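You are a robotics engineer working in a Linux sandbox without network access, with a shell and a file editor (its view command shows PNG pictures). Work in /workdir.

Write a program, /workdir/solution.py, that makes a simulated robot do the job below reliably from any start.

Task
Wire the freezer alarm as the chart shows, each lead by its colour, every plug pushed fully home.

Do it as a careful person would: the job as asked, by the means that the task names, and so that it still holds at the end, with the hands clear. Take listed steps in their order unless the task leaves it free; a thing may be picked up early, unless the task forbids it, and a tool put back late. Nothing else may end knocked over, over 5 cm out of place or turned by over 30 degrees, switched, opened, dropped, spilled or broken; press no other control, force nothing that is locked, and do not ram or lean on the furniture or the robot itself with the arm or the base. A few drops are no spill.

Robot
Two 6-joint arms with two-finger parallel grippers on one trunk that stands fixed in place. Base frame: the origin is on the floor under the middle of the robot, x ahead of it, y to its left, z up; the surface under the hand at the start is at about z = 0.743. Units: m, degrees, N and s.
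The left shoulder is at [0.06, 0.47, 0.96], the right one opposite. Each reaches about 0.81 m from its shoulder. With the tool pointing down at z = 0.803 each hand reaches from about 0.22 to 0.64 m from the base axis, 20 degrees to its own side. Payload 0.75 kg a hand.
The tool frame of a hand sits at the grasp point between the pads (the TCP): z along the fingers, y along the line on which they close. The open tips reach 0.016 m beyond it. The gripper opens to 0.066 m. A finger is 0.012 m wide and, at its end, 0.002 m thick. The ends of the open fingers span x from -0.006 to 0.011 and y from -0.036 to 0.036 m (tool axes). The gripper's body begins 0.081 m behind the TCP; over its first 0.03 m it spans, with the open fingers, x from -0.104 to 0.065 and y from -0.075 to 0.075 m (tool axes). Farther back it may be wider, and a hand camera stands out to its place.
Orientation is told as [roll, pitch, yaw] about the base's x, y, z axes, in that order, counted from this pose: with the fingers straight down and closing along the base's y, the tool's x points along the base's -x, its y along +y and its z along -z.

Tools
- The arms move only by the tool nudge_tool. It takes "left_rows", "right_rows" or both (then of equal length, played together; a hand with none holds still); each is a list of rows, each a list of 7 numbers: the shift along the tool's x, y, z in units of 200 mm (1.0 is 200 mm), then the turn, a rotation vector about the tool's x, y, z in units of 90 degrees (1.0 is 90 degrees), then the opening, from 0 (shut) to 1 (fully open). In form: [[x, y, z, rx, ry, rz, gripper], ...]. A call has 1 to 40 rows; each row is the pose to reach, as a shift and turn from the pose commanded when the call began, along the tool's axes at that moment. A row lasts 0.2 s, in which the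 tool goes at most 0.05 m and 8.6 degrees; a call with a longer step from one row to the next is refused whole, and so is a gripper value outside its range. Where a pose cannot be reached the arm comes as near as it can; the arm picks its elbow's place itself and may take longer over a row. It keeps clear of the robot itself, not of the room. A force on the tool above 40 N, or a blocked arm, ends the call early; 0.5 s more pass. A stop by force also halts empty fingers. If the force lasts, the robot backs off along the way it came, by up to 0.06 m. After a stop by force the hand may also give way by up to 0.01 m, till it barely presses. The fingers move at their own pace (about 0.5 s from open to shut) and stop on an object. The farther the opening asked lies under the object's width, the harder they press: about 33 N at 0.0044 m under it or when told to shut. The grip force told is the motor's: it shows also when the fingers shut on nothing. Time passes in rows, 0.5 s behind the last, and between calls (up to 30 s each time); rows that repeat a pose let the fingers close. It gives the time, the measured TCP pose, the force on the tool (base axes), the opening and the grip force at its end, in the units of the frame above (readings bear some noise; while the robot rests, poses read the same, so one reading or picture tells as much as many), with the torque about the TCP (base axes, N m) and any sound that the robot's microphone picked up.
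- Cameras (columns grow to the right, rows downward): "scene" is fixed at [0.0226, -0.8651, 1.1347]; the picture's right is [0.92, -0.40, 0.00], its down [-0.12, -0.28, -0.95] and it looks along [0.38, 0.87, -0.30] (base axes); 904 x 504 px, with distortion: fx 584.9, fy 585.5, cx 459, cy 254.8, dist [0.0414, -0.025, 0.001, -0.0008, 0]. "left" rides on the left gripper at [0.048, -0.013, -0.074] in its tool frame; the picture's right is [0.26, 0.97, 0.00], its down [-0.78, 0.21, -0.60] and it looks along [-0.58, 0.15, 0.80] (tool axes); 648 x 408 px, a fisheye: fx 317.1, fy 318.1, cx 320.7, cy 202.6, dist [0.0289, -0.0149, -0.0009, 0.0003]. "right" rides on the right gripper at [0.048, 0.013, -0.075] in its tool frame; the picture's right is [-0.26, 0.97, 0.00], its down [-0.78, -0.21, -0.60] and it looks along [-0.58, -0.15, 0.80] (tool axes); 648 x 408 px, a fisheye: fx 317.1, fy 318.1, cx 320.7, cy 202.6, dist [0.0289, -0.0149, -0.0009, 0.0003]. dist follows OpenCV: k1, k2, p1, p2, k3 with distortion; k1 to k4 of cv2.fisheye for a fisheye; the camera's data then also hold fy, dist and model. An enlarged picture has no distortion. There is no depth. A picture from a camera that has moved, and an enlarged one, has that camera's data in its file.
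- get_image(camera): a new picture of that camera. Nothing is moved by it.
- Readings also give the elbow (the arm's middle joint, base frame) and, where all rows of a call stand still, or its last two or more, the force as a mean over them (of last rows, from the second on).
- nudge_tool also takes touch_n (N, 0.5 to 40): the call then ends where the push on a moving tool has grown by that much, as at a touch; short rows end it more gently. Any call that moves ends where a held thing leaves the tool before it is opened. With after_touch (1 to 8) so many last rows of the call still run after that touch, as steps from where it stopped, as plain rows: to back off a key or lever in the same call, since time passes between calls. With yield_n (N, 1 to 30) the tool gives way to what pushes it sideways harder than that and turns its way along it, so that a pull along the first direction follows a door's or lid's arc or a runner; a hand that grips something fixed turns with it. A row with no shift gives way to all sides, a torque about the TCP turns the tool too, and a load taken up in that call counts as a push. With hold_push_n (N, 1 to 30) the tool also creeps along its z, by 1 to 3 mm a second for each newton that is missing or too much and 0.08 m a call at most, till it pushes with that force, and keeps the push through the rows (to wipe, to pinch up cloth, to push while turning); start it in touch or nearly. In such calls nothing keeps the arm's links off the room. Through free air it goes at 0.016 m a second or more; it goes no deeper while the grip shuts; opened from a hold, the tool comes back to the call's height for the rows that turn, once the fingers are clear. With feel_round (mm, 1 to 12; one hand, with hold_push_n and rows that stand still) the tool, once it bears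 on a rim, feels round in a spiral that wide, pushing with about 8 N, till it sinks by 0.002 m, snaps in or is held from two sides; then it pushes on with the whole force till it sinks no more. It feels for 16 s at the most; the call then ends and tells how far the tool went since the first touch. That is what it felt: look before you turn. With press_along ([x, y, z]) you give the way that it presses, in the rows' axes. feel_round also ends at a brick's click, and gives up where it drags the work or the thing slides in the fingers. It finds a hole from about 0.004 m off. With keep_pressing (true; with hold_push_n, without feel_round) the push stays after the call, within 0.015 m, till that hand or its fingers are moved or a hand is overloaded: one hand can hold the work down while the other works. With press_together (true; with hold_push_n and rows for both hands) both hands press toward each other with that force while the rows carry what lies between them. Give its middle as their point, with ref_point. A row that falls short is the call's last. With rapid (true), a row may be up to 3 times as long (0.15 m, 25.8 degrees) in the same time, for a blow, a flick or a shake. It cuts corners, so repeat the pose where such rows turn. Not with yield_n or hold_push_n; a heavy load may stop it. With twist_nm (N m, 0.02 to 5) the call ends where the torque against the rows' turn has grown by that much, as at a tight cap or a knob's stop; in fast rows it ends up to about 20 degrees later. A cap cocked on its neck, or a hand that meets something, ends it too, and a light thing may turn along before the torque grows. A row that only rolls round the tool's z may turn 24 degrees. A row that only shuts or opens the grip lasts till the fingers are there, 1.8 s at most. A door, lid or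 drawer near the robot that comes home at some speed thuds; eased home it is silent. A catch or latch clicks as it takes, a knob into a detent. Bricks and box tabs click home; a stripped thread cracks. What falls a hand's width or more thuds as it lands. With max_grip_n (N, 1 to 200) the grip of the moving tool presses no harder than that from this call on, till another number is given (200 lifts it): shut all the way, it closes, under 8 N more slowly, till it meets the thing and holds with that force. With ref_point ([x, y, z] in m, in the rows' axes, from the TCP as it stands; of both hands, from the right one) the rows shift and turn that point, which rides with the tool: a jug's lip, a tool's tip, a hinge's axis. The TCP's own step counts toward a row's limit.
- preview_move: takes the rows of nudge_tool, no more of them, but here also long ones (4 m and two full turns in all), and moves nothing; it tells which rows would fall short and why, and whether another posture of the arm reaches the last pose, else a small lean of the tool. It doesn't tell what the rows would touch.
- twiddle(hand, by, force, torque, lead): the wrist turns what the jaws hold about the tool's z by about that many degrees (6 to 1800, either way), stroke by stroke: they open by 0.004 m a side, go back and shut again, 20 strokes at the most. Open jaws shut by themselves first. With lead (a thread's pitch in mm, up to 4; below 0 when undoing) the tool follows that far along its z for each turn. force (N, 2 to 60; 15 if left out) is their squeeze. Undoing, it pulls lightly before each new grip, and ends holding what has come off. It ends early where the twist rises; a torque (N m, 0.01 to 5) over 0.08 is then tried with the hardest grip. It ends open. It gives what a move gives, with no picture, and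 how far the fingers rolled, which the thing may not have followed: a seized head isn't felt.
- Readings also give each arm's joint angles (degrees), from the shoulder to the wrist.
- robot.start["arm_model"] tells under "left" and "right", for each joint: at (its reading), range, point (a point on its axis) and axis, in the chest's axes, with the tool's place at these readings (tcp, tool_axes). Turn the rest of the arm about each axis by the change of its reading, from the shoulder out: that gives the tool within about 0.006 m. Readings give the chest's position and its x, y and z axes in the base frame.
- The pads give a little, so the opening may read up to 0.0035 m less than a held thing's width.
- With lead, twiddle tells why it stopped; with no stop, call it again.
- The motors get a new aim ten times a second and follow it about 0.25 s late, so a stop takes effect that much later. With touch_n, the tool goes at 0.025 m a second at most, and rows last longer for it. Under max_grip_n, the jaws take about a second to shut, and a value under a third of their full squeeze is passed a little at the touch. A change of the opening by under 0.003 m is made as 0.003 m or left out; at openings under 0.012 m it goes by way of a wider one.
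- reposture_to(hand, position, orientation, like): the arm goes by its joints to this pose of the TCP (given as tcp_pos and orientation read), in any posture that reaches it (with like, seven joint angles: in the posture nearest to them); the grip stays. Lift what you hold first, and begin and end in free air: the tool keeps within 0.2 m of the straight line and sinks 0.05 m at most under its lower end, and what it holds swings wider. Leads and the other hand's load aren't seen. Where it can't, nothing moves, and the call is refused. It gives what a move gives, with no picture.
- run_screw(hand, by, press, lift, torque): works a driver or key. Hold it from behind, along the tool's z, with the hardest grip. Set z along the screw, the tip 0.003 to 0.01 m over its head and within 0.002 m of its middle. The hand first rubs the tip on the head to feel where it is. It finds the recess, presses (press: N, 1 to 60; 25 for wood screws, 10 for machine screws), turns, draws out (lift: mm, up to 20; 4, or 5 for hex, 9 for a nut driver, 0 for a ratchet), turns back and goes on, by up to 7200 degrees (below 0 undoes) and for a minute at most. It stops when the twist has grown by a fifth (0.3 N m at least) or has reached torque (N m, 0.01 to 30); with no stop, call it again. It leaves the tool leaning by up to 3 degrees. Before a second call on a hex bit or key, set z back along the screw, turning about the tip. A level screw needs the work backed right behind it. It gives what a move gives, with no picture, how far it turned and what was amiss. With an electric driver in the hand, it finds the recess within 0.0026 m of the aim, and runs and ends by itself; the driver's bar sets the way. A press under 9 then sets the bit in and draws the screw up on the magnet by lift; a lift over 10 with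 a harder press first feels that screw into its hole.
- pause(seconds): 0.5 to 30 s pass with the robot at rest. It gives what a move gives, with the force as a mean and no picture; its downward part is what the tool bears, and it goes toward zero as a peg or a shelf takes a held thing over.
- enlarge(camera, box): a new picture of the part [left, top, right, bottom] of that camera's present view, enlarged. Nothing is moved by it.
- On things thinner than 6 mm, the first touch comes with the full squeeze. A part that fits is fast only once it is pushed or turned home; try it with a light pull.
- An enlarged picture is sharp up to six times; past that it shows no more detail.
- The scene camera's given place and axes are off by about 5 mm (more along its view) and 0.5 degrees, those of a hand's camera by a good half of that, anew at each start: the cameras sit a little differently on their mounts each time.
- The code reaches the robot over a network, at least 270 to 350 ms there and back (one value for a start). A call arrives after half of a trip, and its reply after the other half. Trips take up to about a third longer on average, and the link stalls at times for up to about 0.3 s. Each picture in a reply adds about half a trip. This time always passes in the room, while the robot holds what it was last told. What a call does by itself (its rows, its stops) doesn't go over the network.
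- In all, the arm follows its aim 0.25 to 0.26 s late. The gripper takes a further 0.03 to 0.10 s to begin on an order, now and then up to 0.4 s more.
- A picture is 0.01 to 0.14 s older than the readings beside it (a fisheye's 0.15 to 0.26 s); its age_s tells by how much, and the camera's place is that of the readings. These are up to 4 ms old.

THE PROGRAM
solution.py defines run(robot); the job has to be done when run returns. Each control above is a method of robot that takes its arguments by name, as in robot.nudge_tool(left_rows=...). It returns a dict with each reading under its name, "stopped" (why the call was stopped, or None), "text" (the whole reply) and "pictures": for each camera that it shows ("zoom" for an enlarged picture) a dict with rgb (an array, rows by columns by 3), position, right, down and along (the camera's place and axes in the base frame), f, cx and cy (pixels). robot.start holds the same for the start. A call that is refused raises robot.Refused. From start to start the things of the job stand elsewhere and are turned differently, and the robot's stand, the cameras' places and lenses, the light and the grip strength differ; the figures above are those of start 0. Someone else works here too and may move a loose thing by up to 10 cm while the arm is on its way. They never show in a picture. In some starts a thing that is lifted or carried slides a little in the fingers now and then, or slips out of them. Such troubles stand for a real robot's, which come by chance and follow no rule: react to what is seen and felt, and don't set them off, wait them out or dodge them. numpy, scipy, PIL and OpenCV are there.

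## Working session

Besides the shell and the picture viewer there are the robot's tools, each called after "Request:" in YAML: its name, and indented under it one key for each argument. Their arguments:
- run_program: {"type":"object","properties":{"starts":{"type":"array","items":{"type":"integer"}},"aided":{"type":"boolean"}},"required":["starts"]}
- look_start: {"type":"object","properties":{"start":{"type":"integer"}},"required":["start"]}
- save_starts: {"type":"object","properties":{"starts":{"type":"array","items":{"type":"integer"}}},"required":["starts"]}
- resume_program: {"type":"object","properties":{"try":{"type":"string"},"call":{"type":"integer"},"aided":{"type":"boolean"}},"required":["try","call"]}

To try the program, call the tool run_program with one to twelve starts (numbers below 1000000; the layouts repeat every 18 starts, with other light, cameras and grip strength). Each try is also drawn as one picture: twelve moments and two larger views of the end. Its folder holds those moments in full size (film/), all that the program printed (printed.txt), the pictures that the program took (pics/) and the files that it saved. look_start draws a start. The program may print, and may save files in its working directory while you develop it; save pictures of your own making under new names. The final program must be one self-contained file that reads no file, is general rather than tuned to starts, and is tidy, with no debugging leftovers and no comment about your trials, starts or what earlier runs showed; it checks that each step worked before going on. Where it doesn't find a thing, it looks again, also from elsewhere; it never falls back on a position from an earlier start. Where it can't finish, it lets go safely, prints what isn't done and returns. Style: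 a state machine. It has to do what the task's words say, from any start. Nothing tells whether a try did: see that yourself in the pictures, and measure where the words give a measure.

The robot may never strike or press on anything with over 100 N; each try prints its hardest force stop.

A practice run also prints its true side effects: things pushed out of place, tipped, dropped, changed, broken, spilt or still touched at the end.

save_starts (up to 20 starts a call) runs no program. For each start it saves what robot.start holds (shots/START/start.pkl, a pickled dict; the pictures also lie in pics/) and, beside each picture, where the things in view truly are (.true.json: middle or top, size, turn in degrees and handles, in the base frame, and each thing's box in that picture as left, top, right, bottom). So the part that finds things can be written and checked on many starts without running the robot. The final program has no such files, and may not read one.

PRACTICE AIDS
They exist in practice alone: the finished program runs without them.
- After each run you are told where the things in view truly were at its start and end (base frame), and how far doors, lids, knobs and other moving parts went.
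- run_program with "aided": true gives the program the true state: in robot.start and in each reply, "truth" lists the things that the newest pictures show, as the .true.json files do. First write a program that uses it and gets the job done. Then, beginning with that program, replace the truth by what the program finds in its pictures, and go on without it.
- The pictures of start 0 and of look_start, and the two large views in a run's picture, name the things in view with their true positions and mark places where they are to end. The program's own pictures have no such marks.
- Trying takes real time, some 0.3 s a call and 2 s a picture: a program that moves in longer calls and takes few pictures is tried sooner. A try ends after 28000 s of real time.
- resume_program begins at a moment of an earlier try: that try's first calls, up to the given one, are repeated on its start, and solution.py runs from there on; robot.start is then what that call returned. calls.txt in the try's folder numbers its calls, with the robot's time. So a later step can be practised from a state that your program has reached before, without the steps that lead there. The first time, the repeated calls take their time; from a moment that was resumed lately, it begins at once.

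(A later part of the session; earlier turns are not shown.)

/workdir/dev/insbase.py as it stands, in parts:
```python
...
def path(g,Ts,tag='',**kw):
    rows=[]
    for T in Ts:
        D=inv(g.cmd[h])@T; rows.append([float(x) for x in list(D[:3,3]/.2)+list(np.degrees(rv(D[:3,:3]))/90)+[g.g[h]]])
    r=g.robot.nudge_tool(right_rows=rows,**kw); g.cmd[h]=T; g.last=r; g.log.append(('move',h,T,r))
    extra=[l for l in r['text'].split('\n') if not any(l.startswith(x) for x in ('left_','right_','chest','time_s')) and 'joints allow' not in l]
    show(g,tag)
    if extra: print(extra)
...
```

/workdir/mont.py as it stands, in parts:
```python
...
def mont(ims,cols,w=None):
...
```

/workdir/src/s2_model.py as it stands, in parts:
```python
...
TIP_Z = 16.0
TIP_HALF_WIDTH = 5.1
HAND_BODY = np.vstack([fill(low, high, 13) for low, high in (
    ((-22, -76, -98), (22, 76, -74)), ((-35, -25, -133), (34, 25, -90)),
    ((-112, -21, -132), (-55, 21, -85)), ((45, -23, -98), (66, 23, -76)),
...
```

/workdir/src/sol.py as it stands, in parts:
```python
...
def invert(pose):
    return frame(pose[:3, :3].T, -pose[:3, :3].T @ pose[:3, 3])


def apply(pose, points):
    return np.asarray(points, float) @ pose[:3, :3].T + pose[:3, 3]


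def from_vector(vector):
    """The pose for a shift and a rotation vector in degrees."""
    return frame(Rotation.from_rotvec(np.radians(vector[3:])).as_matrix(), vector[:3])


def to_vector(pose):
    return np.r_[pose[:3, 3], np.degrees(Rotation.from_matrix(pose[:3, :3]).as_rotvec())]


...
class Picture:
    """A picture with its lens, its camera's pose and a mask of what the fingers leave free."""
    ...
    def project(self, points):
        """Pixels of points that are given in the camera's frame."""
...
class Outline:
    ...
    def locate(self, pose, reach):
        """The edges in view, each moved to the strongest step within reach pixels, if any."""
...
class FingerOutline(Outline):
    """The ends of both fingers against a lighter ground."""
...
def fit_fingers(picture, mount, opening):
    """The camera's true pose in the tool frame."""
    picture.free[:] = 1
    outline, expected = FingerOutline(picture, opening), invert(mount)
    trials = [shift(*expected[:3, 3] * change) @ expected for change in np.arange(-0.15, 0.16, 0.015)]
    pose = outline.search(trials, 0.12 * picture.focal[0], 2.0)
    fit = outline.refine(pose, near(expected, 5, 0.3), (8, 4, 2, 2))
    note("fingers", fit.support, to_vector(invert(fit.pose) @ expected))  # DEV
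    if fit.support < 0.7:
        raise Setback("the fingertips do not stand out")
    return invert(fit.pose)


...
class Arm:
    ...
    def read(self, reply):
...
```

```bash
cd /workdir/src; cat s4_arm.py hook.py build.py x1.py t1.py
```

```text
# ---------------------------------------------------------------------------------------------
# The arms
# ---------------------------------------------------------------------------------------------

class Linkage:
    """An arm's nominal kinematics in the base frame; joint angles are in radians."""

    UPPER_ARM = np.array([59.55, 0.0, 300.0])
    FOREARM = 300.0
    HAND = 199.7
    LIMITS = np.radians([(-150, 150), (-90, 67), (28, 168), (-150, 150), (8, 120), (-168, 168)])

    def __init__(self, side):
        self.shoulder = np.array([60.0, 470.0 * side, 960.0])

    def chain(self, joints):
        """The tool's pose, and a point on and the direction of each joint's axis."""
        links = (shift(*self.shoulder), shift(), shift(*self.UPPER_ARM) @ turn("y", -90),
                 shift(self.FOREARM), shift(), shift())
        pose, points, axes = np.eye(4), [], []
        for link, axis, angle in zip(links, "zyyxyx", np.degrees(joints)):
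            pose = pose @ link @ turn(axis, angle)
            points.append(pose[:3, 3])
            axes.append(pose[:3, "xyz".index(axis)])
        return pose @ shift(self.HAND) @ turn("y", 90), np.array(points), np.array(axes)

    def pose(self, joints):
        return self.chain(joints)[0]

    def jacobian(self, joints, point=(0, 0, 0)):
        """How a point given in the tool frame shifts, and the tool turns, with each joint."""
        pose, points, axes = self.chain(joints)
        return np.vstack([np.cross(axes, apply(pose, point) - points).T, axes.T])

    def solve(self, pose):
        """The joint angles for a pose, with the arm stretched out where it is too far."""
        wrist = apply(pose, (0, 0, -self.HAND)) - self.shoulder
        upper = np.linalg.norm(self.UPPER_ARM)
        crook = np.arctan2(self.UPPER_ARM[0], self.UPPER_ARM[2])
        cosine = (wrist @ wrist - upper ** 2 - self.FOREARM ** 2) / (2 * upper * self.FOREARM)
        bend = np.arccos(np.clip(cosine, -1, 1))
        waist = np.arctan2(wrist[1], wrist[0])
        lean = (np.arctan2(np.hypot(*wrist[:2]), wrist[2]) - crook
                - np.arctan2(self.FOREARM * np.sin(bend), upper + self.FOREARM * np.cos(bend)))
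        forearm = turn("z", np.degrees(waist)) @ turn("y", np.degrees(lean + bend + crook) - 90)
        rest = forearm.T @ pose @ turn("y", -90)
        return np.array([waist, lean, bend + crook, np.arctan2(rest[1, 0], -rest[2, 0]),
                         np.arccos(np.clip(rest[0, 0], -1, 1)), np.arctan2(rest[0, 1], rest[0, 2])])

    def margins(self, joints):
        """How many degrees each joint is inside its working range."""
        return np.degrees(np.minimum(joints - self.LIMITS[:, 0], self.LIMITS[:, 1] - joints))


class Arm:
    """One arm with its hand and camera. Its poses are true ones in the board's frame, except
    for reading and command, which are in the base frame as the motors know them."""

    STIFFNESS = 1000.0 * np.array([82, 255, 270, 65, 250, 20])
    DEAD_BAND = np.radians([0.15, 0.7, 0.36, 0.22, 0.2, 0.25])
    RESTING_LAG = np.radians([0, -0.35, 0, 0, 0, 0])
    # Spread of the unknowns: the board's pose, the hand's seat, joint offsets and joint sag.
    UNKNOWNS = np.r_[40, 40, 15, 0.1, 0.1, 5, 2, 2, 2, 0.4, 0.4, 0.4,
                     0.005, 0.025, 0.025, 0.05, 0.05, 0.05, np.full(6, 5e-5)]

    def __init__(self, robot, name):
        self.robot, self.name = robot, name
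        self.side = 1 if name == "left" else -1
        self.linkage = Linkage(self.side)
        self.read(robot.start)
        self.command = self.reading
        self.opening = self.width
        self.resting_lag = self.RESTING_LAG.copy()
        self.lens = Picture(robot.start["pictures"][name])
        self.gains = white_balance(self.lens)
        self.nominal_mount = invert(self.reading) @ self.lens.pose
        self.mount = self.nominal_mount
        self.board_guess = np.eye(4)
        self.errors = np.zeros(len(self.UNKNOWNS))
        self.sightings = []

    def read(self, reply):
        rotation = Rotation.from_euler("xyz", reply[f"{self.name}_orientation"], degrees=True)
        position = 1000 * np.array(reply[f"{self.name}_tcp_pos"])
        self.reading = frame(rotation.as_matrix(), position) @ TOOL_DOWN
        self.joints = self.linkage.solve(self.reading)
        self.width = 1000 * reply[f"{self.name}_gripper_width"]
        self.force = np.linalg.norm(reply[f"{self.name}_contact_force"])
        self.heard = str(reply.get("heard", ""))

    @property
    def lag(self):
        return self.linkage.solve(self.command) - self.joints

    @property
    def board(self):
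        return self.board_guess @ from_vector(self.errors[:6])

    @property
    def pose(self):
        return self.true_pose(self.joints, self.errors)

    def joint_errors(self, joints, errors):
        return errors[12:18] - errors[18:] * self.linkage.jacobian(joints)[2]

    def true_pose(self, joints, errors):
        tool = self.linkage.pose(joints + self.joint_errors(joints, errors))
        return invert(self.board_guess @ from_vector(errors[:6])) @ tool @ from_vector(errors[6:12])

    def joints_for(self, pose):
        """The joint readings at which the tool truly has this pose."""
        true = self.linkage.solve(self.board @ pose @ invert(from_vector(self.errors[6:12])))
        return true - self.joint_errors(true - self.errors[12:18], self.errors)

    def reaches(self, pose):
        return self.linkage.margins(self.joints_for(pose)).min() > 0

    def calibrate(self, sighting):
        """Fits the board's pose and the arm's errors to all sightings of the labels."""
        self.sightings.append((self.joints, sighting))

        def misfit(errors):
            parts = [errors / self.UNKNOWNS]
            for joints, seen in self.sightings:
                expected = invert(self.true_pose(joints, errors) @ self.mount) @ seen.origin
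                parts.append(seen.weights @ to_vector(invert(seen.pose) @ expected))
            return np.concatenate(parts)

        self.errors = least_squares(misfit, self.errors, x_scale=self.UNKNOWNS, loss="soft_l1",
                                    f_scale=2.5, max_nfev=30).x
        note("calibration", self.name, self.board[:3, 3], heading(self.board), self.errors[6:12], np.degrees(self.errors[12:18]), "worst", abs(misfit(self.errors)[24:]).max())  # DEV

    def look(self, box=None):
        """A new picture, enlarged to the box if one is given, with its camera's true pose."""
        if box is None:
            data = self.robot.get_image(camera=self.name)["pictures"][self.name]
        else:
            data = self.robot.enlarge(camera=self.name, box=box)["pictures"]["zoom"]
        picture = Picture(data, self.gains)
        self.reading = picture.pose @ invert(self.nominal_mount)
        self.joints = self.linkage.solve(self.reading)
        picture.pose = self.pose @ self.mount
        picture.mask_fingers(invert(self.mount), self.width)
        keep(self, picture)  # DEV
        return picture

    def look_at(self, points, margin):
        """An enlarged picture of these points."""
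        pixels = self.lens.project(apply(invert(self.pose @ self.mount), points))
        low = np.clip(pixels.min(0) - margin, 0, self.lens.size - 110)
        high = np.clip(pixels.max(0) + margin, low + 110, self.lens.size)
        return self.look([int(value) for value in (*low, *high)])

    def play(self, commands):
        """Sends commanded poses, one for each row."""
        for first in range(0, len(commands), 18):
            batch = commands[first:first + 18]
            steps = [to_vector(invert(self.command) @ pose) for pose in batch]
            grip = min(1.0, self.opening / FULL_OPENING)
            rows = [np.r_[step[:3] / 200, step[3:] / 90, grip].tolist() for step in steps]
            reply = self.robot.nudge_tool(**{f"{self.name}_rows": rows})
            self.command = batch[-1]
            self.read(reply)
            note_reply(self, reply)  # DEV
            if reply["stopped"]:
                self.command = self.reading
                raise Setback(f"the {self.name} arm was stopped: {reply['stopped']}")

    def glide(self, joints, step):
        """The commanded poses that lead to these joint angles, the tool going straight."""
        start, goal = self.linkage.solve(self.command), self.linkage.pose(joints)
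        way = goal[:3, 3] - self.command[:3, 3]
        count = int(max(np.linalg.norm(way) / step, np.degrees(abs(joints - start).max()) / 9)) + 1
        while True:
            poses = [self.command]
            for part in np.arange(1, count + 1) / count:
                between = start + part * (joints - start)
                for _ in range(3):
                    miss = self.command[:3, 3] + part * way - self.linkage.pose(between)[:3, 3]
                    lever = self.linkage.jacobian(between)[:3, :3]
                    between[:3] += np.linalg.solve(lever.T @ lever + 900 * np.eye(3), lever.T @ miss)
                poses.append(self.linkage.pose(between))
            moves = np.array([to_vector(invert(a) @ b) for a, b in zip(poses, poses[1:])])
            excess = max(np.linalg.norm(moves[:, :3], axis=1).max() / 45,
                         np.linalg.norm(moves[:, 3:], axis=1).max() / 6.5)
            if excess <= 1:
                return poses[1:]
            count = int(count * excess) + 1

    def travel(self, pose, step=30.0):
        """Goes to a pose through free air, to within a few millimetres."""
        joints = self.joints_for(pose)
        if self.linkage.margins(joints).min() < -2.5:
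            raise Setback(f"the {self.name} arm cannot reach its goal")
        friction = np.clip(joints - self.joints, -self.DEAD_BAND, self.DEAD_BAND)
        before = self.joints
        self.play(self.glide(joints + self.resting_lag + friction, step))
        self.learn_lag(before)

    def steer(self, pose, point=(0, 0, TIP_Z)):
        """A short move that brings a point of the tool to its place in this pose, allowing for
        the joints that stick until their command has crossed the dead band."""
        goal = self.linkage.pose(self.joints_for(pose))
        spin = to_vector(goal @ invert(self.reading))[3:]
        spin *= np.linalg.norm(spin) > 1.2
        error = self.board[:3, :3] @ (apply(pose, point) - apply(self.pose, point))
        lever = self.linkage.jacobian(self.joints, point)[:3]
        to_joints = np.linalg.inv(self.linkage.jacobian(self.joints))
        tension, move = self.lag - self.resting_lag, error.copy()
        for _ in range(300):
            pull = tension + to_joints @ np.r_[move, np.radians(spin)]
            miss = error - lever @ (pull - np.clip(pull, -self.DEAD_BAND, self.DEAD_BAND))
            if np.linalg.norm(miss) < 0.15:
                break
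            move += 0.3 * miss
        before = self.joints
        self.slide(move, spin)
        self.learn_lag(before)

    def slide(self, move, spin=(0, 0, 0)):
        """Shifts and turns the command along the base's axes."""
        count = int(max(np.linalg.norm(move) / 4, np.linalg.norm(spin) / 3)) + 1
        position = self.command[:3, 3]
        self.play([shift(*position) @ from_vector(np.r_[move, spin] * part) @ shift(*-position)
                   @ self.command for part in np.arange(1, count + 1) / count])

    def learn_lag(self, before):
        """Follows the middle of each joint's dead band after a move through free air."""
        moved, lag = self.joints - before, self.lag
        trust = np.clip((np.degrees(abs(moved)) - 0.08) / 0.3, 0, 0.6)
        self.resting_lag += trust * (lag - np.sign(moved) * self.DEAD_BAND - self.resting_lag)
        self.resting_lag = np.clip(self.resting_lag, lag - self.DEAD_BAND, lag + self.DEAD_BAND)

    def press(self, pose, lag, point, force):
        """Commands a pose plus the joints' give under a push along the board's x at this point."""
        joints = self.joints_for(pose)
        torques = self.linkage.jacobian(joints, point)[:3].T @ self.board[:3, 0] * force
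        self.play(self.glide(joints + lag + torques / self.STIFFNESS, 8.0))

    def relax(self):
        """Takes the load off the joints without moving the tool."""
        self.play(self.glide(self.joints + self.resting_lag, 15.0))

    def grip(self, opening):
        self.opening = opening
        self.play([self.command] * 3)




# ---- development aids ----
import pickle as _pickle, time as _time, os as _os, traceback as _tb
np.set_printoptions(precision=2, suppress=True, linewidth=220)
_LOG = []; _CALLS = [0]; _OUT = ['.']
def note(*a):
    print(f"#{_CALLS[0]}", *[f"{x:.2f}" if isinstance(x, (float, np.floating)) else x for x in a], flush=True)
def note_reply(arm, r):
    extra = [l for l in r['text'].split('\n') if not l.startswith(('left_', 'right_', 'chest', 'time_s')) and 'joints allow' not in l]
    if extra: note('  reply', extra)
def keep(arm, p):
    _LOG.append(dict(kind='picture', call=_CALLS[0], arm=arm.name, pose=p.pose, mount=arm.mount, width=arm.width, gains=arm.gains, joints=arm.joints, board=arm.board))
def draw(o, pose, targets):
    im = np.ascontiguousarray((255 * (np.clip(o.picture.rgb, 0, 255) / 255) ** .75).astype(np.uint8)[..., ::-1])
    im[cv2.Canny(np.uint8(o.picture.free * 255), 50, 100) > 0] = (255, 120, 0)
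    for pts, c in ((o.edges(pose)[1], (255, 255, 0)), (targets, (255, 0, 255))):
        for u, v in pts: cv2.circle(im, (int(np.clip(u, -9, 2000) * 8), int(np.clip(v, -9, 2000) * 8)), 5, c, -1, cv2.LINE_AA, 3)
    cv2.imwrite(f'{_OUT[0]}/fit_{_CALLS[0]:04d}_{type(o).__name__[0]}.jpg', im)
def save_image(tag, im): cv2.imwrite(f'{_OUT[0]}/fit_{_CALLS[0]:04d}_{tag}.jpg', im)
class _Spy:
    def __init__(s, robot): s._r = robot; s.start = robot.start; s.Refused = robot.Refused; _LOG.append(dict(kind='start', call=0, reply=robot.start))
    def __getattr__(s, n):
        def f(**k):
            r = getattr(s._r, n)(**k); _CALLS[0] += 1; _LOG.append(dict(kind=n, call=_CALLS[0], args=k, reply=r)); return r
        return f
if 'run' in globals():
    _run = run
    def run(robot):
        t = _time.time()
        try: _run(_Spy(robot))
        except Exception: print(_tb.format_exc()); raise
        finally:
            _pickle.dump(_LOG, open('log.pkl', 'wb')); print('real', round(_time.time() - t), 'cpu', round(_time.process_time()))
import sys,glob,re
def source(dev=True,extra=None):
    s=''.join(open(f).read() for f in sorted(glob.glob('/workdir/src/s[0-9]_*.py')))
    if extra: s+=open(extra).read()
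    if dev: return s+open('/workdir/src/hook.py').read()
    return ''.join(l for l in s.splitlines(True) if not l.rstrip().endswith('# DEV')).rstrip()+'\n'
if __name__=='__main__':
    a=sys.argv[1:]; open('/workdir/src/sol.py','w').write(source())
    open('/workdir/solution.py','w').write(source(a[:1]!=['final'],a[0] if a and a[0]!='final' else None))
def run(robot):
    for n in ('left','right'):
        a=Arm(robot,n)
        a.opening=40; a.travel(shift(300,300*a.side,1000)@turn('y',28)@TOOL_DOWN); note(a.reading[:3,3],np.degrees(a.lag))
        a.look([200,60,440,230]); a.grip(20); a.look([200,60,440,230])
from sol import *
import pickle,time
ch=pickle.load(open('../tmp/charts.pkl','rb'))
for s in range(18):
    st=pickle.load(open(f'../shots/{s}/start.pkl','rb')); d=st['pictures']['scene']; g=white_balance(Picture(d)); t=time.time()
    B=guess_board([Picture(d,g)]); print(s,g,round(time.time()-t,1),(np.array(ch[s][0])*1000-apply(turn('z',ch[s][1]+90),(278,0,0)),ch[s][1]+90) if s in ch else '')
```

View /workdir/start0/pics/000_scene.png

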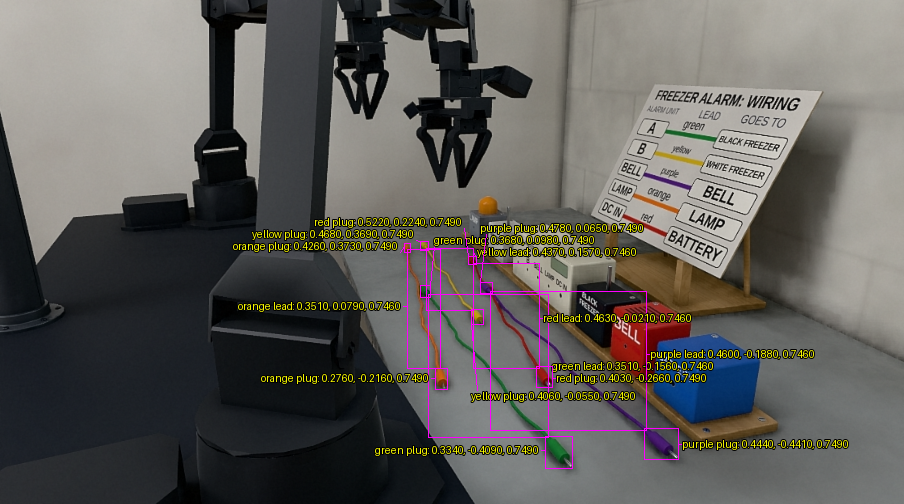

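```bash
cd /workdir; ls; ls runs dev tmp | head -150; cat sheet.py mont.py; ls shots/0 shots/0/pics; cat shots/0/pics/*scene*.true.json | head -c 3000
```

```text
dev
mont.py
pics
runs
sheet.py
shots
solution.py
src
start0
tmp
dev:
cal0.py
cam.py
d3.pkl
e10.py
e11.py
e2.py
e3.py
e4.py
e5.py
e6.py
e7.py
e8.py
e9.py
font.py
font_src.py
insbase.py
kin.py
m1.py
m10.py
m11.py
m12.py
m13.py
m2.py
m3.py
m4.py
m5.py
m6.py
m7.py
m8.py
m9.py
mk.sh
model0.py
p1.py
p2.py
p3.py
p4.py
p5.py
p6.py
p7.py
p8.py
plot.py
poses0.pkl
poses1.pkl
q1.py
rig.py
tex0.png
tex1.png

runs:
002_start0
003_start0
004_start0
005_start16
006_start0
007_start0
008_start0
009_start0
010_start0
011_start0
012_start0
013_start0
013_start1
013_start2
013_start3
013_start4
013_start5

tmp:
a.png
b.png
charts.pkl
m0.png
m1.png
m2.png
views.pkl
import sys,glob,cv2
from mont import mont
d=sorted(glob.glob(f'/workdir/runs/{sys.argv[1]}*'))[0]; a,b=int(sys.argv[2]),int(sys.argv[3]); ims=[]
for f in sorted(glob.glob(d+'/pics/*.png'),key=lambda f:int(f.split('/')[-1].split('_')[0])):
    n=int(f.split('/')[-1].split('_')[0])
    if a<=n<=b:
        im=cv2.imread(f); cv2.putText(im,str(n),(5,30),0,1,(0,255,255),2); ims.append(im)
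cv2.imwrite('/workdir/tmp/a.png',mont(ims,int(sys.argv[4]),int(sys.argv[5])))
import sys,cv2,numpy as np
def mont(ims,cols,w=None):
    ims=[cv2.imread(i) if isinstance(i,str) else i for i in ims]
    if w: ims=[cv2.resize(i,(w,int(round(i.shape[0]*w/i.shape[1]))),interpolation=cv2.INTER_AREA if w<i.shape[1] else cv2.INTER_CUBIC) for i in ims]
    W=max(i.shape[1] for i in ims); rows=[]
    for k in range(0,len(ims),cols):
        H=max(i.shape[0] for i in ims[k:k+cols])
        r=np.zeros((H,W*cols,3),np.uint8)
        for j,i in enumerate(ims[k:k+cols]): r[:i.shape[0],j*W:j*W+i.shape[1]]=i
        rows.append(r)
    return np.vstack(rows)
if __name__=='__main__':
    cv2.imwrite(sys.argv[1],mont(sys.argv[4:],int(sys.argv[2]),int(sys.argv[3]) or None))
shots/0:
pics
start.pkl

shots/0/pics:
000_left.json
000_left.png
000_left.true.json
000_right.json
000_right.png
000_right.true.json
000_scene.json
000_scene.png
000_scene.true.json
{"time_s": 0.0, "things": [{"name": "green lead", "centre": [0.351, -0.156, 0.746], "corners": [[0.336, -0.385, 0.749], [0.367, 0.074, 0.749], [0.367, 0.074, 0.749], [0.336, -0.385, 0.749]], "top_z": 0.75, "box": [428, 294, 548, 437]}, {"name": "green plug", "centre": [0.368, 0.098, 0.749], "size": [0.013, 0.013, 0.052], "yaw": -4.0, "tilt": 90, "foot_top_z": [0.742, 0.757], "box": [420, 285, 430, 297]}, {"name": "green plug", "centre": [0.334, -0.409, 0.749], "size": [0.013, 0.013, 0.052], "yaw": 176.0, "tilt": 90, "foot_top_z": [0.742, 0.757], "box": [545, 436, 572, 468]}, {"name": "yellow lead", "centre": [0.437, 0.157, 0.746], "corners": [[0.465, 0.345, 0.749], [0.465, 0.345, 0.749], [0.409, -0.031, 0.749], [0.409, -0.031, 0.749]], "top_z": 0.75, "box": [426, 248, 473, 310]}, {"name": "yellow plug", "centre": [0.468, 0.369, 0.749], "size":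 [0.013, 0.013, 0.052], "yaw": -8.0, "tilt": 90, "foot_top_z": [0.743, 0.756], "box": [420, 241, 428, 250]}, {"name": "yellow plug", "centre": [0.406, -0.055, 0.749], "size": [0.013, 0.013, 0.052], "yaw": 172.0, "tilt": 90, "foot_top_z": [0.743, 0.756], "box": [471, 309, 483, 324]}, {"name": "purple lead", "centre": [0.46, -0.188, 0.746], "corners": [[0.446, -0.417, 0.749], [0.476, 0.042, 0.749], [0.476, 0.042, 0.749], [0.446, -0.417, 0.749]], "top_z": 0.75, "box": [490, 291, 646, 430]}, {"name": "purple plug", "centre": [0.478, 0.065, 0.749], "size": [0.013, 0.013, 0.052], "yaw": -4.0, "tilt": 90, "foot_top_z": [0.742, 0.757], "box": [480, 282, 492, 293]}, {"name": "purple plug", "centre": [0.444, -0.441, 0.749], "size": [0.013, 0.013, 0.052], "yaw": 176.0, "tilt": 90, "foot_top_z": [0.742, 0.757], "box": [644, 428, 678, 459]}, {"name": "orange lead", "centre": [0.351, 0.079, 0.746], "corners": [[0.42, 0.35, 0.749], [0.42, 0.35, 0.749], [0.282, -0.193, 0.749], [0.282, -0.193, 0.749]], "top_z": 0.75, "box": [407, 249, 440, 368]}, {"name": "orange plug", "centre": [0.426, 0.373, 0.749], "size": [0.013, 0.013, 0.052], "yaw": -14.0, "tilt": 90, "foot_top_z": [0.743, 0.756], "box": [404, 243, 410, 252]}, {"name": "orange plug", "centre": [0.276, -0.216, 0.749], "size": [0.013, 0.013, 0.052], "yaw": 166.0, "tilt": 90, "foot_top_z": [0.743, 0.756], "box": [435, 368, 447, 389]}, {"name": "red lead", "centre": [0.463, -0.021, 0.746], "corners": [[0.517, 0.202, 0.749], [0.517, 0.202, 0.749], [0.408, -0.244, 0.749], [0.408, -0.244, 0.749]], "top_z": 0.75, "box": [473, 263, 539, 368]}, {"name": "red plug", "centre": [0.522, 0.224, 0.749], "size": [0.013, 0.013, 0.048], "yaw": -14.0, "tilt": 90, "foot_top_z": [0.743, 0.756], "box": [468, 256, 476, 264]}, {"name": "red plug", "centre":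 [0.403, -0.266, 0.749], "size": [0.013, 0.013, 0.048], "yaw": 166.0, "tilt": 90, "foot_top_z": [0.743, 0.756], "box": [536, 366, 552, 387]}]}
```

```bash
cd /workdir; cat > src/t2.py <<'E'
from sol import *
import pickle,sys
sys.path.insert(0,'/workdir')
from mont import mont
ims=[]
for s in range(3):
    L=pickle.load(open(f'../runs/013_start{s}/log.pkl','rb'))
    for e in L:
        if e['kind']=='enlarge':
            im=e['reply']['pictures']['zoom']['rgb'][...,::-1].copy(); ims.append((255*(im/255)**.7).astype(np.uint8))
        if e['kind']=='picture': print(s,e['arm'],e['width'])
cv2.imwrite('../tmp/a.png',mont(ims,4,480))
E
cd src; python3 t2.py
```

```text
0 left 40.0
0 left 20.0
0 right 40.0
0 right 20.0
1 left 39.9
1 left 20.1
1 right 39.9
1 right 20.1
2 left 40.099999999999994
2 left 20.1
2 right 40.099999999999994
2 right 20.1
```

View /workdir/tmp/a.png

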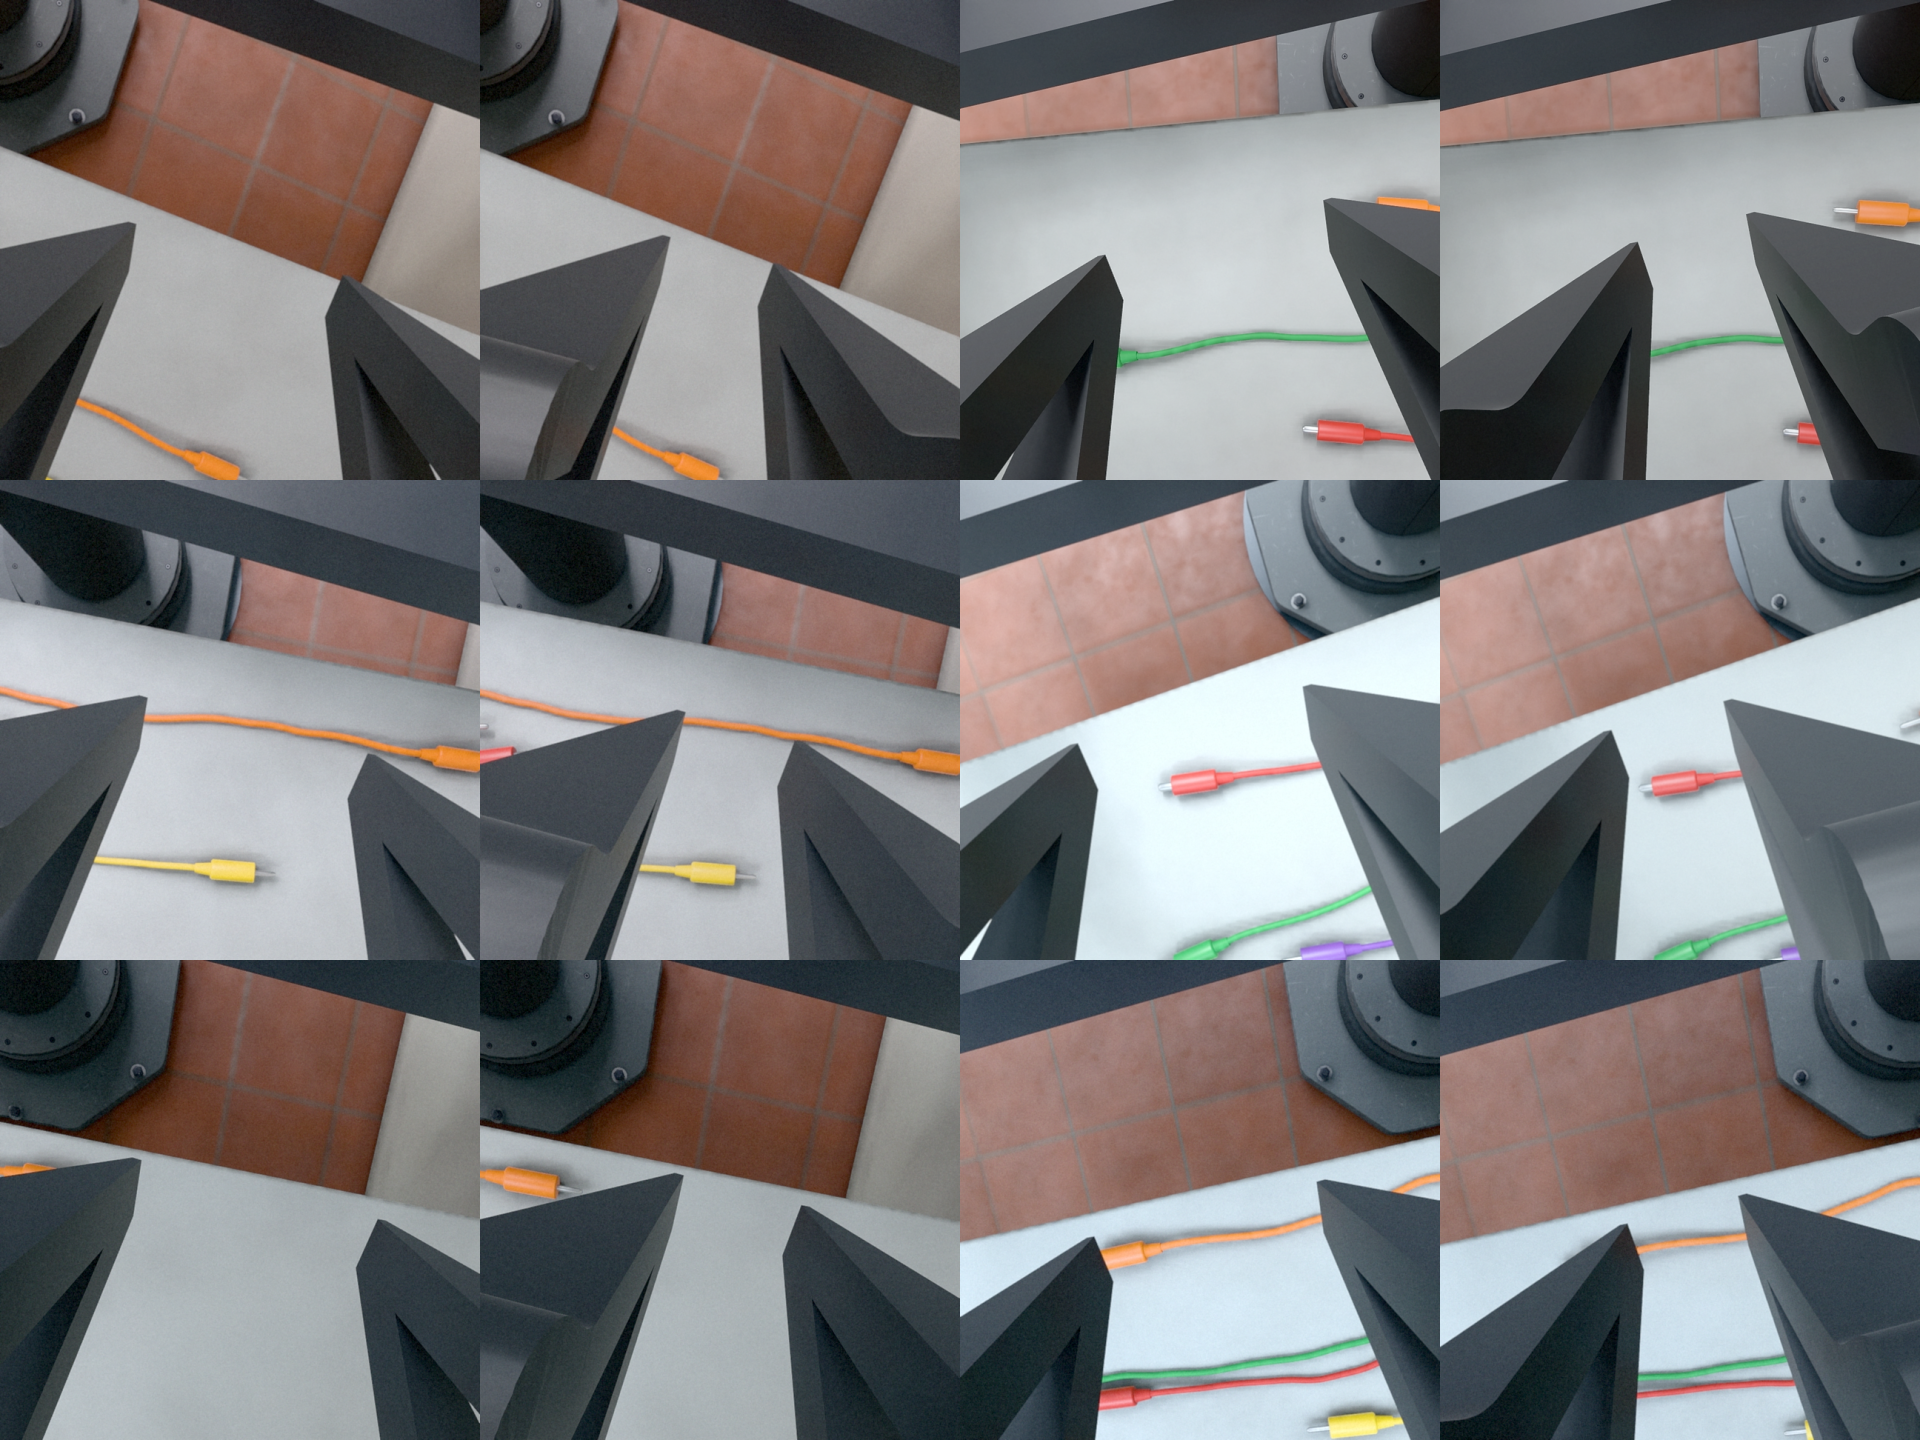

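```bash
cd /workdir/src; python3 - <<'E'
s=open('s2_model.py').read()
s=s.replace("TIP_HALF_WIDTH = 5.1\n","TIP_HALF_WIDTH = 5.1\nFINGER_END = ((10.6, 8.0, 0), (5.1, 1.2, 16), (5.1, 0, 16), (-5.1, 0, 16), (-10.6, 1.4, 0))\n")
open('s2_model.py','w').write(s)
E
python3 build.py x1.py; mkdir -p ../tmp/o; cat > t2.py <<'E'
import sol
from sol import *
import pickle,sys
sys.path.insert(0,'/workdir')
from mont import mont
sol._OUT[0]='../tmp/o'
D=[]
for s in range(6):
    L=pickle.load(open(f'../runs/013_start{s}/log.pkl','rb'))
    for e in L:
        if e['kind']=='enlarge': d=e['reply']['pictures']['zoom']
        if e['kind']=='picture':
            sol._CALLS[0]+=1
            p=Picture(d,e['gains'])
            try: m=fit_fingers(p,e['mount'],e['width'])
            except Setback as x: print(x); continue
            D.append((s,e['arm'],p,e['mount'],e['width'],m))
keys=sorted({d[:2] for d in D})
def shape(v): w,t,g,x0,y0,y4,x4,z1=v; return np.array(((x0,y0,0),(w,t,z1),(w,g,16),(-w,g,16),(-x4,y4,0)))
v=np.r_[5.1,1.2,0,10.6,8,1.4,10.6,16,np.concatenate([to_vector(invert(d[3])@d[5]) for k in keys for d in [[d for d in D if d[:2]==k][0]]])]
def segd(P,A):
    best=None
    for a,b in zip(A,A[1:]):
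        u=b-a; t=np.clip((P-a)@u/(u@u),0,1); d=P-a-t[:,None]*u; dd=np.linalg.norm(d,axis=1)*np.sign(u[0]*d[:,1]-u[1]*d[:,0])
        best=dd if best is None else np.where(abs(dd)<abs(best),dd,best)
    return best
for it in range(3):
    sol.FINGER_END=shape(v[:8]); T=[]
    for s,n,p,m0,w,m in D:
        k=keys.index((s,n)); m=m0@from_vector(v[8+6*k:14+6*k]); pts,tg,_,_=FingerOutline(p,w).locate(invert(m),(8,4,2)[it]); T.append((pts[:,1]>0,tg))
    def res(v):
        R=[(v[8:].reshape(-1,6)/[3,3,3,.3,.3,.3]).ravel(),[(v[3]-v[6])/.05,(v[7]-16)/.3]]
        for (s,n,p,m0,w,m),(pos,tg) in zip(D,T):
            k=keys.index((s,n)); t=invert(m0@from_vector(v[8+6*k:14+6*k]))
            for side in (-1,1): R.append(segd(tg[pos==(side>0)][::2],p.project(apply(t,shape(v[:8])*(1,side,1)+(0,side*w/2,0)))))
        return np.concatenate(R)
    r=least_squares(res,v,loss='soft_l1',max_nfev=12); v=r.x; print(v[:8],np.median(abs(r.fun)))
print(v[8:].reshape(-1,6)); print(v[8:].reshape(-1,6).mean(0),v[8:].reshape(-1,6).std(0))
E
python3 t2.py
```

```text
#1 fingers 0.62 [ 3.34  0.96 -6.22 -0.01  0.17  0.09]
the fingertips do not stand out
#2 fingers 0.53 [ 3.07  1.01 -3.86  0.13  0.04 -0.24]
the fingertips do not stand out
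#3 fingers 0.51 [-2.52 -3.42 -3.02 -0.28  0.14  0.28]
the fingertips do not stand out
#4 fingers 0.57 [-2.33 -3.38 -3.94 -0.02  0.06 -0.11]
the fingertips do not stand out
#5 fingers 0.51 [-1.67 -1.05  1.64  0.14  0.13  0.06]
the fingertips do not stand out
#6 fingers 0.55 [-1.13 -1.28  0.5   0.06  0.01  0.06]
the fingertips do not stand out
#7 fingers 0.54 [-4.4   0.84  0.92 -0.03  0.23 -0.04]
the fingertips do not stand out
#8 fingers 0.51 [-4.21  0.87  1.49 -0.12  0.08  0.09]
the fingertips do not stand out
#9 fingers 0.64 [-6.69 -0.01  5.03  0.1   0.17  0.17]
the fingertips do not stand out
#10 fingers 0.61 [-6.39 -0.11  4.69  0.01  0.11  0.25]
the fingertips do not stand out
#11 fingers 0.62 [-0.66 -1.26  0.22 -0.06  0.24 -0.17]
the fingertips do not stand out
#12 fingers 0.62 [-0.37 -1.18 -0.1   0.03  0.12 -0.15]
the fingertips do not stand out
#13 fingers 0.50 [-1.42  1.01 -2.47  0.21  0.14 -0.23]
the fingertips do not stand out
#14 fingers 0.64 [-2.1   1.24 -0.09  0.26 -0.07 -0.29]
the fingertips do not stand out
#15 fingers 0.62 [-5.28 -1.44  1.82 -0.12  0.25 -0.06]
the fingertips do not stand out
#16 fingers 0.50 [-5.84 -1.59  4.23 -0.22  0.08  0.23]
the fingertips do not stand out
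#17 fingers 0.40 [-5.75  4.41  8.9  -0.09  0.17  0.08]
the fingertips do not stand out
#18 fingers 0.49 [-6.01  4.26  4.69 -0.05  0.13  0.03]
the fingertips do not stand out
#19 fingers 0.50 [-4.16  2.77 -0.37 -0.2   0.11  0.21]
the fingertips do not stand out
#20 fingers 0.52 [-4.23  2.75 -0.34 -0.15  0.07  0.08]
the fingertips do not stand out
#21 fingers 0.37 [-3.94 -0.66  3.68  0.39 -0.01 -0.18]
the fingertips do not stand out
#22 fingers 0.48 [-5.22 -0.59  6.68  0.15  0.05 -0.12]
the fingertips do not stand out
#23 fingers 0.52 [-3.83 -0.17 -1.35  0.1   0.1   0.07]
the fingertips do not stand out
#24 fingers 0.52 [-4.44 -0.4   0.31  0.05  0.08 -0.05]
the fingertips do not stand outTraceback (most recent call last):
  File "/workdir/src/t2.py", line 20, in <module>
    v=np.r_[5.1,1.2,0,10.6,8,1.4,10.6,16,np.concatenate([to_vector(invert(d[3])@d[5]) for k in keys for d in [[d for d in D if d[:2]==k][0]]])]
                                         ~~~~~~~~~~~~~~^^^^^^^^^^^^^^^^^^^^^^^^^^^^^^^^^^^^^^^^^^^^^^^^^^^^^^^^^^^^^^^^^^^^^^^^^^^^^^^^^^^^^^^
ValueError: need at least one array to concatenate
```

```bash
cd /workdir/src; sed -i 's/if fit.support < 0.7:/if fit.support < 0.2:/' sol.py; python3 t2.py | tail -20; cd ../tmp; python3 ../mont.py a.png 3 640 o/fit_000[1-3]_F.jpg o/fit_001[5-7]_F.jpg
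```

```text
#21 fingers 0.37 [-3.94 -0.66  3.68  0.39 -0.01 -0.18]
#22 fingers 0.48 [-5.22 -0.59  6.68  0.15  0.05 -0.12]
#23 fingers 0.52 [-3.83 -0.17 -1.35  0.1   0.1   0.07]
#24 fingers 0.52 [-4.44 -0.4   0.31  0.05  0.08 -0.05]
[ 4.95  1.39 -0.08  8.08  9.28  1.58 10.85 16.47] 0.2814843082076648
[ 4.96  1.45 -0.08  7.98  9.2   1.51 10.7  16.35] 0.23462631669066714
[ 4.94  1.42 -0.07  8.05  9.1   1.47 10.51 16.5 ] 0.2197605744580404
[[ 0.86  0.58 -6.54 -0.26  0.49 -0.07]
 [-2.93  4.99 -1.18  0.01  0.13  0.14]
 [-1.66  0.15  1.99 -0.03  0.13 -0.41]
 [ 2.71  2.54  2.98 -0.09 -0.45 -0.06]
 [-1.82  1.56  7.92 -0.32  0.06  0.03]
 [-0.79  0.82  0.89  0.22 -0.15 -0.  ]
 [ 0.3   3.73 -1.64  0.19  0.17 -0.03]
 [ 0.04  3.48  4.88  0.11 -0.06  0.18]
 [ 1.77  3.    8.74  0.58  0.51  0.37]
 [ 4.13  3.28  0.71 -0.19 -0.2   0.08]
 [-1.99  1.7   5.87  0.25 -0.    0.01]
 [ 1.15  4.31  0.07 -0.2  -0.17 -0.53]]
[ 0.15  2.51  2.06  0.02  0.04 -0.02] [2.01 1.48 4.16 0.25 0.27 0.23]
```

View /workdir/tmp/a.png

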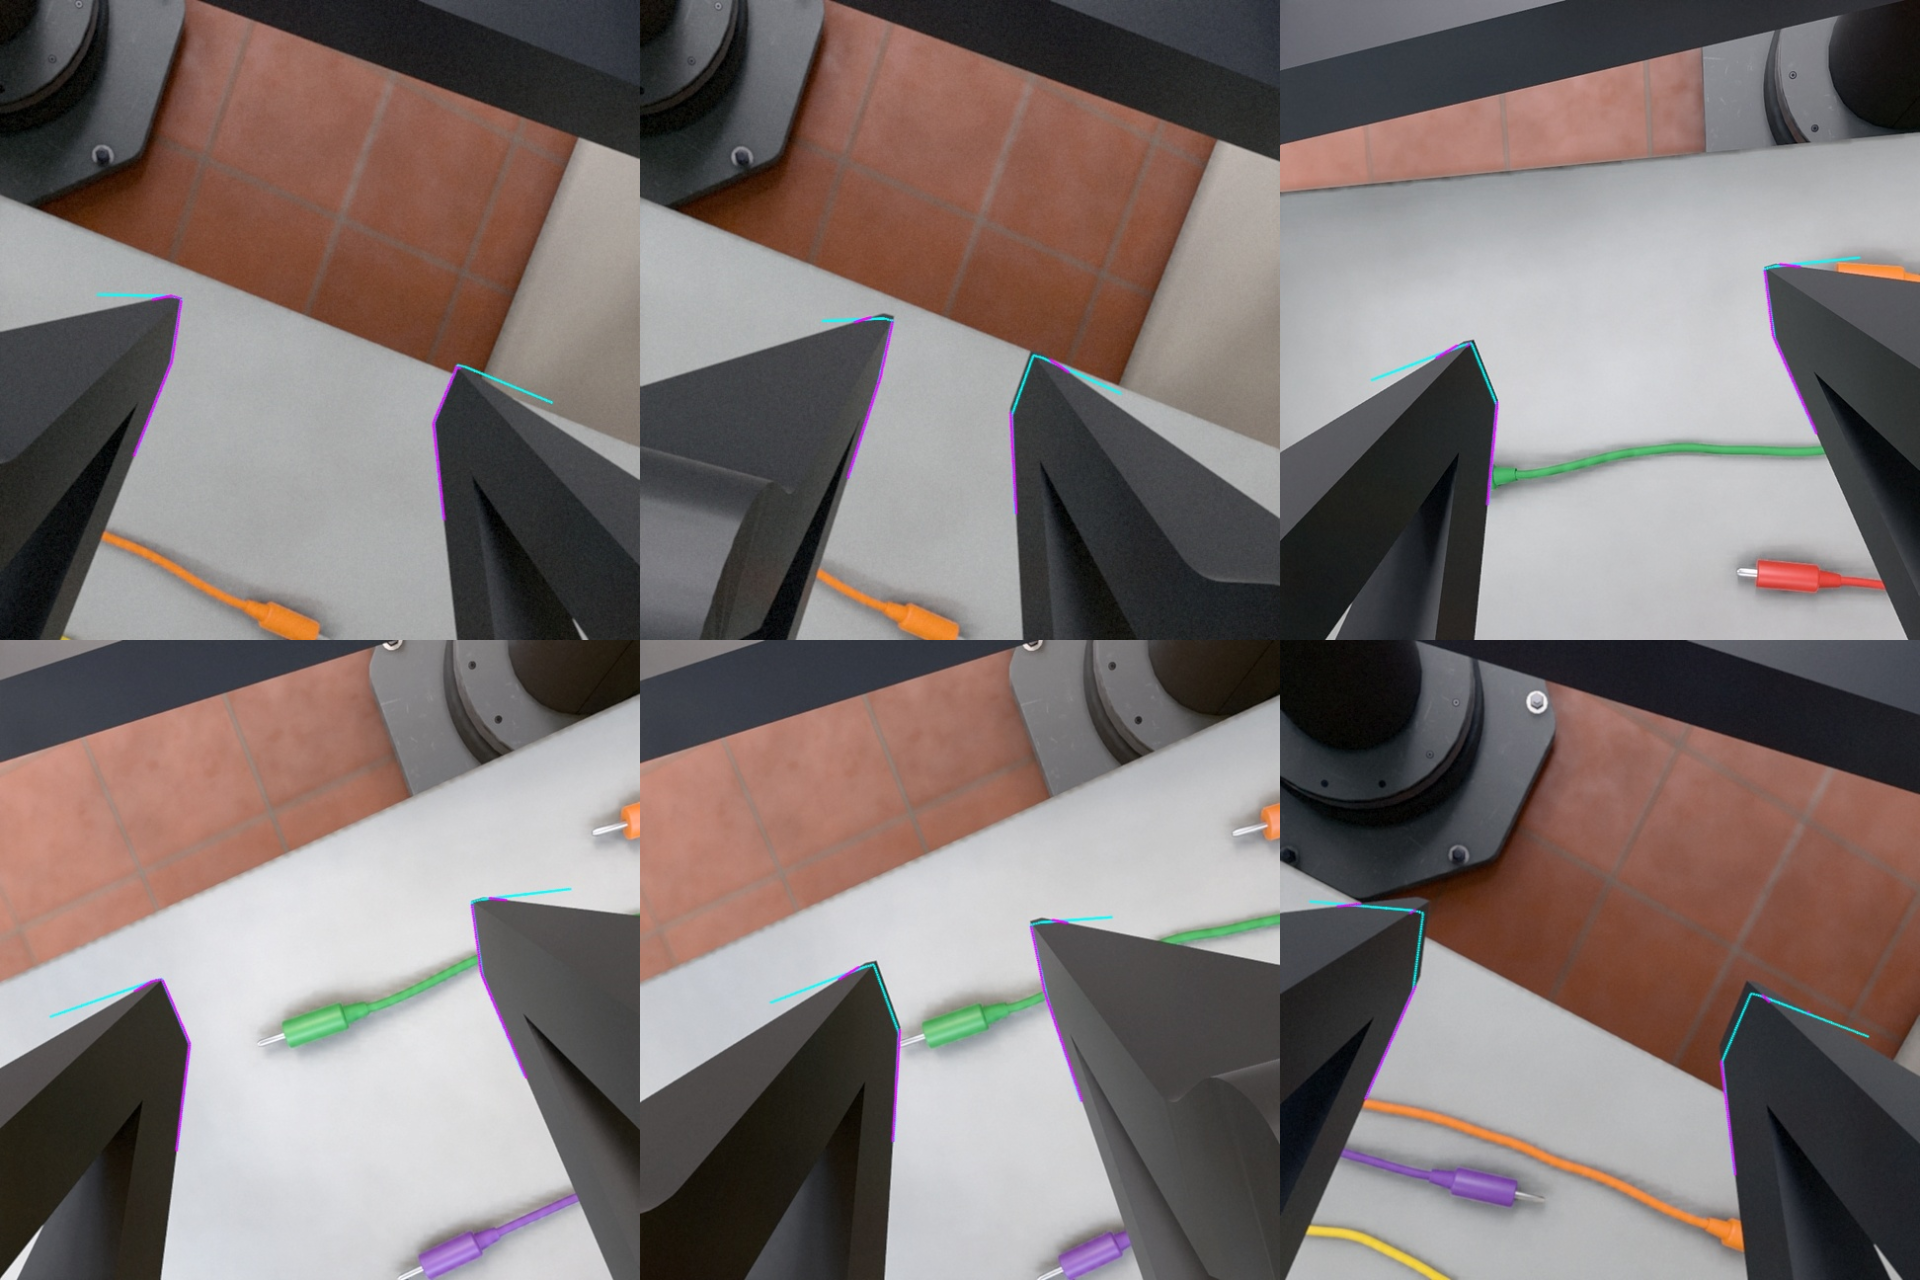

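```bash
cd /workdir/src; python3 - <<'E'
s=open('s2_model.py').read()
s=s.replace("FINGER_END = ((10.6, 8.0, 0), (5.1, 1.2, 16), (5.1, 0, 16), (-5.1, 0, 16), (-10.6, 1.4, 0))","FINGER_END = ((8.05, 9.1, 0), (4.94, 1.42, 16.5), (4.94, -0.07, 16), (-4.94, -0.07, 16),\n              (-10.5, 1.47, 0))").replace("TIP_HALF_WIDTH = 5.1","TIP_HALF_WIDTH = 5.0")
open('s2_model.py','w').write(s)
E
cd ..; python3 mont.py tmp/a.png 4 490 $(for i in $(seq 0 17); do echo shots/$i/pics/000_scene.png; done); python3 - <<'E'
import pickle,numpy as np
for s in range(18):
    st=pickle.load(open(f'/workdir/shots/{s}/start.pkl','rb')); d=st['pictures']['scene']; print(s,np.round(d['position'],2),np.round(d['along'],2),st['left_tcp_pos'],st['right_tcp_pos'])
E
```

```text
0 [ 0.02 -0.87  1.13] [ 0.38  0.87 -0.3 ] [0.2687, 0.1067, 1.0837] [0.3277, -0.1294, 1.006]
1 [ 0.04 -0.68  1.99] [ 0.26  0.48 -0.84] [0.3421, 0.085, 1.0288] [0.4415, -0.302, 1.0253]
2 [ 0.04 -0.93  1.17] [ 0.45  0.83 -0.34] [0.3483, 0.051, 1.0032] [0.3505, -0.3042, 1.0336]
3 [ 0.13 -0.87  1.14] [ 0.31  0.9  -0.3 ] [0.3169, 0.1555, 1.0582] [0.3181, -0.1524, 1.0624]
4 [ 0.11 -0.19  1.81] [ 0.26  0.23 -0.94] [0.3142, 0.1616, 1.0834] [0.3263, -0.1334, 1.0122]
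5 [ 0.03 -0.75  1.38] [ 0.35  0.74 -0.58] [0.3229, 0.1432, 1.0377] [0.3337, -0.1135, 1.016]
6 [-0.62 -1.58  2.07] [ 0.45  0.71 -0.54] [0.3346, 0.1116, 1.0089] [0.3961, -0.2238, 1.0094]
7 [-0.1   0.11  2.16] [ 0.37 -0.06 -0.93] [0.3429, 0.0797, 0.998] [0.3562, -0.2175, 1.0659]
8 [ 0.16 -0.6   1.56] [ 0.21  0.63 -0.75] [0.3537, 0.2221, 1.0761] [0.2812, -0.0615, 1.0619]
9 [ 0.32 -0.59  1.69] [ 0.05  0.48 -0.88] [0.3673, 0.1971, 1.0197] [0.338, -0.0981, 0.9944]
10 [ 0.05 -0.85  1.07] [ 0.47  0.85 -0.23] [0.2748, 0.0889, 1.0661] [0.3301, -0.1239, 1.0475]
11 [-0.   -0.89  1.07] [ 0.55  0.81 -0.23] [0.278, 0.0754, 1.0496] [0.3684, -0.1948, 1.0309]
12 [0.22 0.1  1.88] [ 0.18 -0.25 -0.95] [0.3527, 0.0061, 1.0034] [0.3687, -0.3899, 1.0807]
13 [ 0.22 -0.81  1.15] [ 0.18  0.93 -0.32] [0.3528, 0.2237, 1.0214] [0.3477, -0.052, 0.9954]
14 [0.22 0.41 1.68] [ 0.13 -0.48 -0.87] [0.3488, 0.0471, 0.9934] [0.4175, -0.4033, 1.0589]
15 [ 0.1  -0.86  1.31] [ 0.37  0.76 -0.53] [0.3469, 0.0579, 1.0005] [0.4085, -0.3109, 1.0275]
16 [ 0.08 -0.84  1.11] [ 0.43  0.86 -0.28] [0.3353, 0.1093, 1.0011] [0.37, -0.1922, 1.027]
17 [-0.02 -0.18  1.78] [ 0.38  0.15 -0.91] [0.3332, 0.116, 1.0338] [0.3184, -0.1524, 1.0456]
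```

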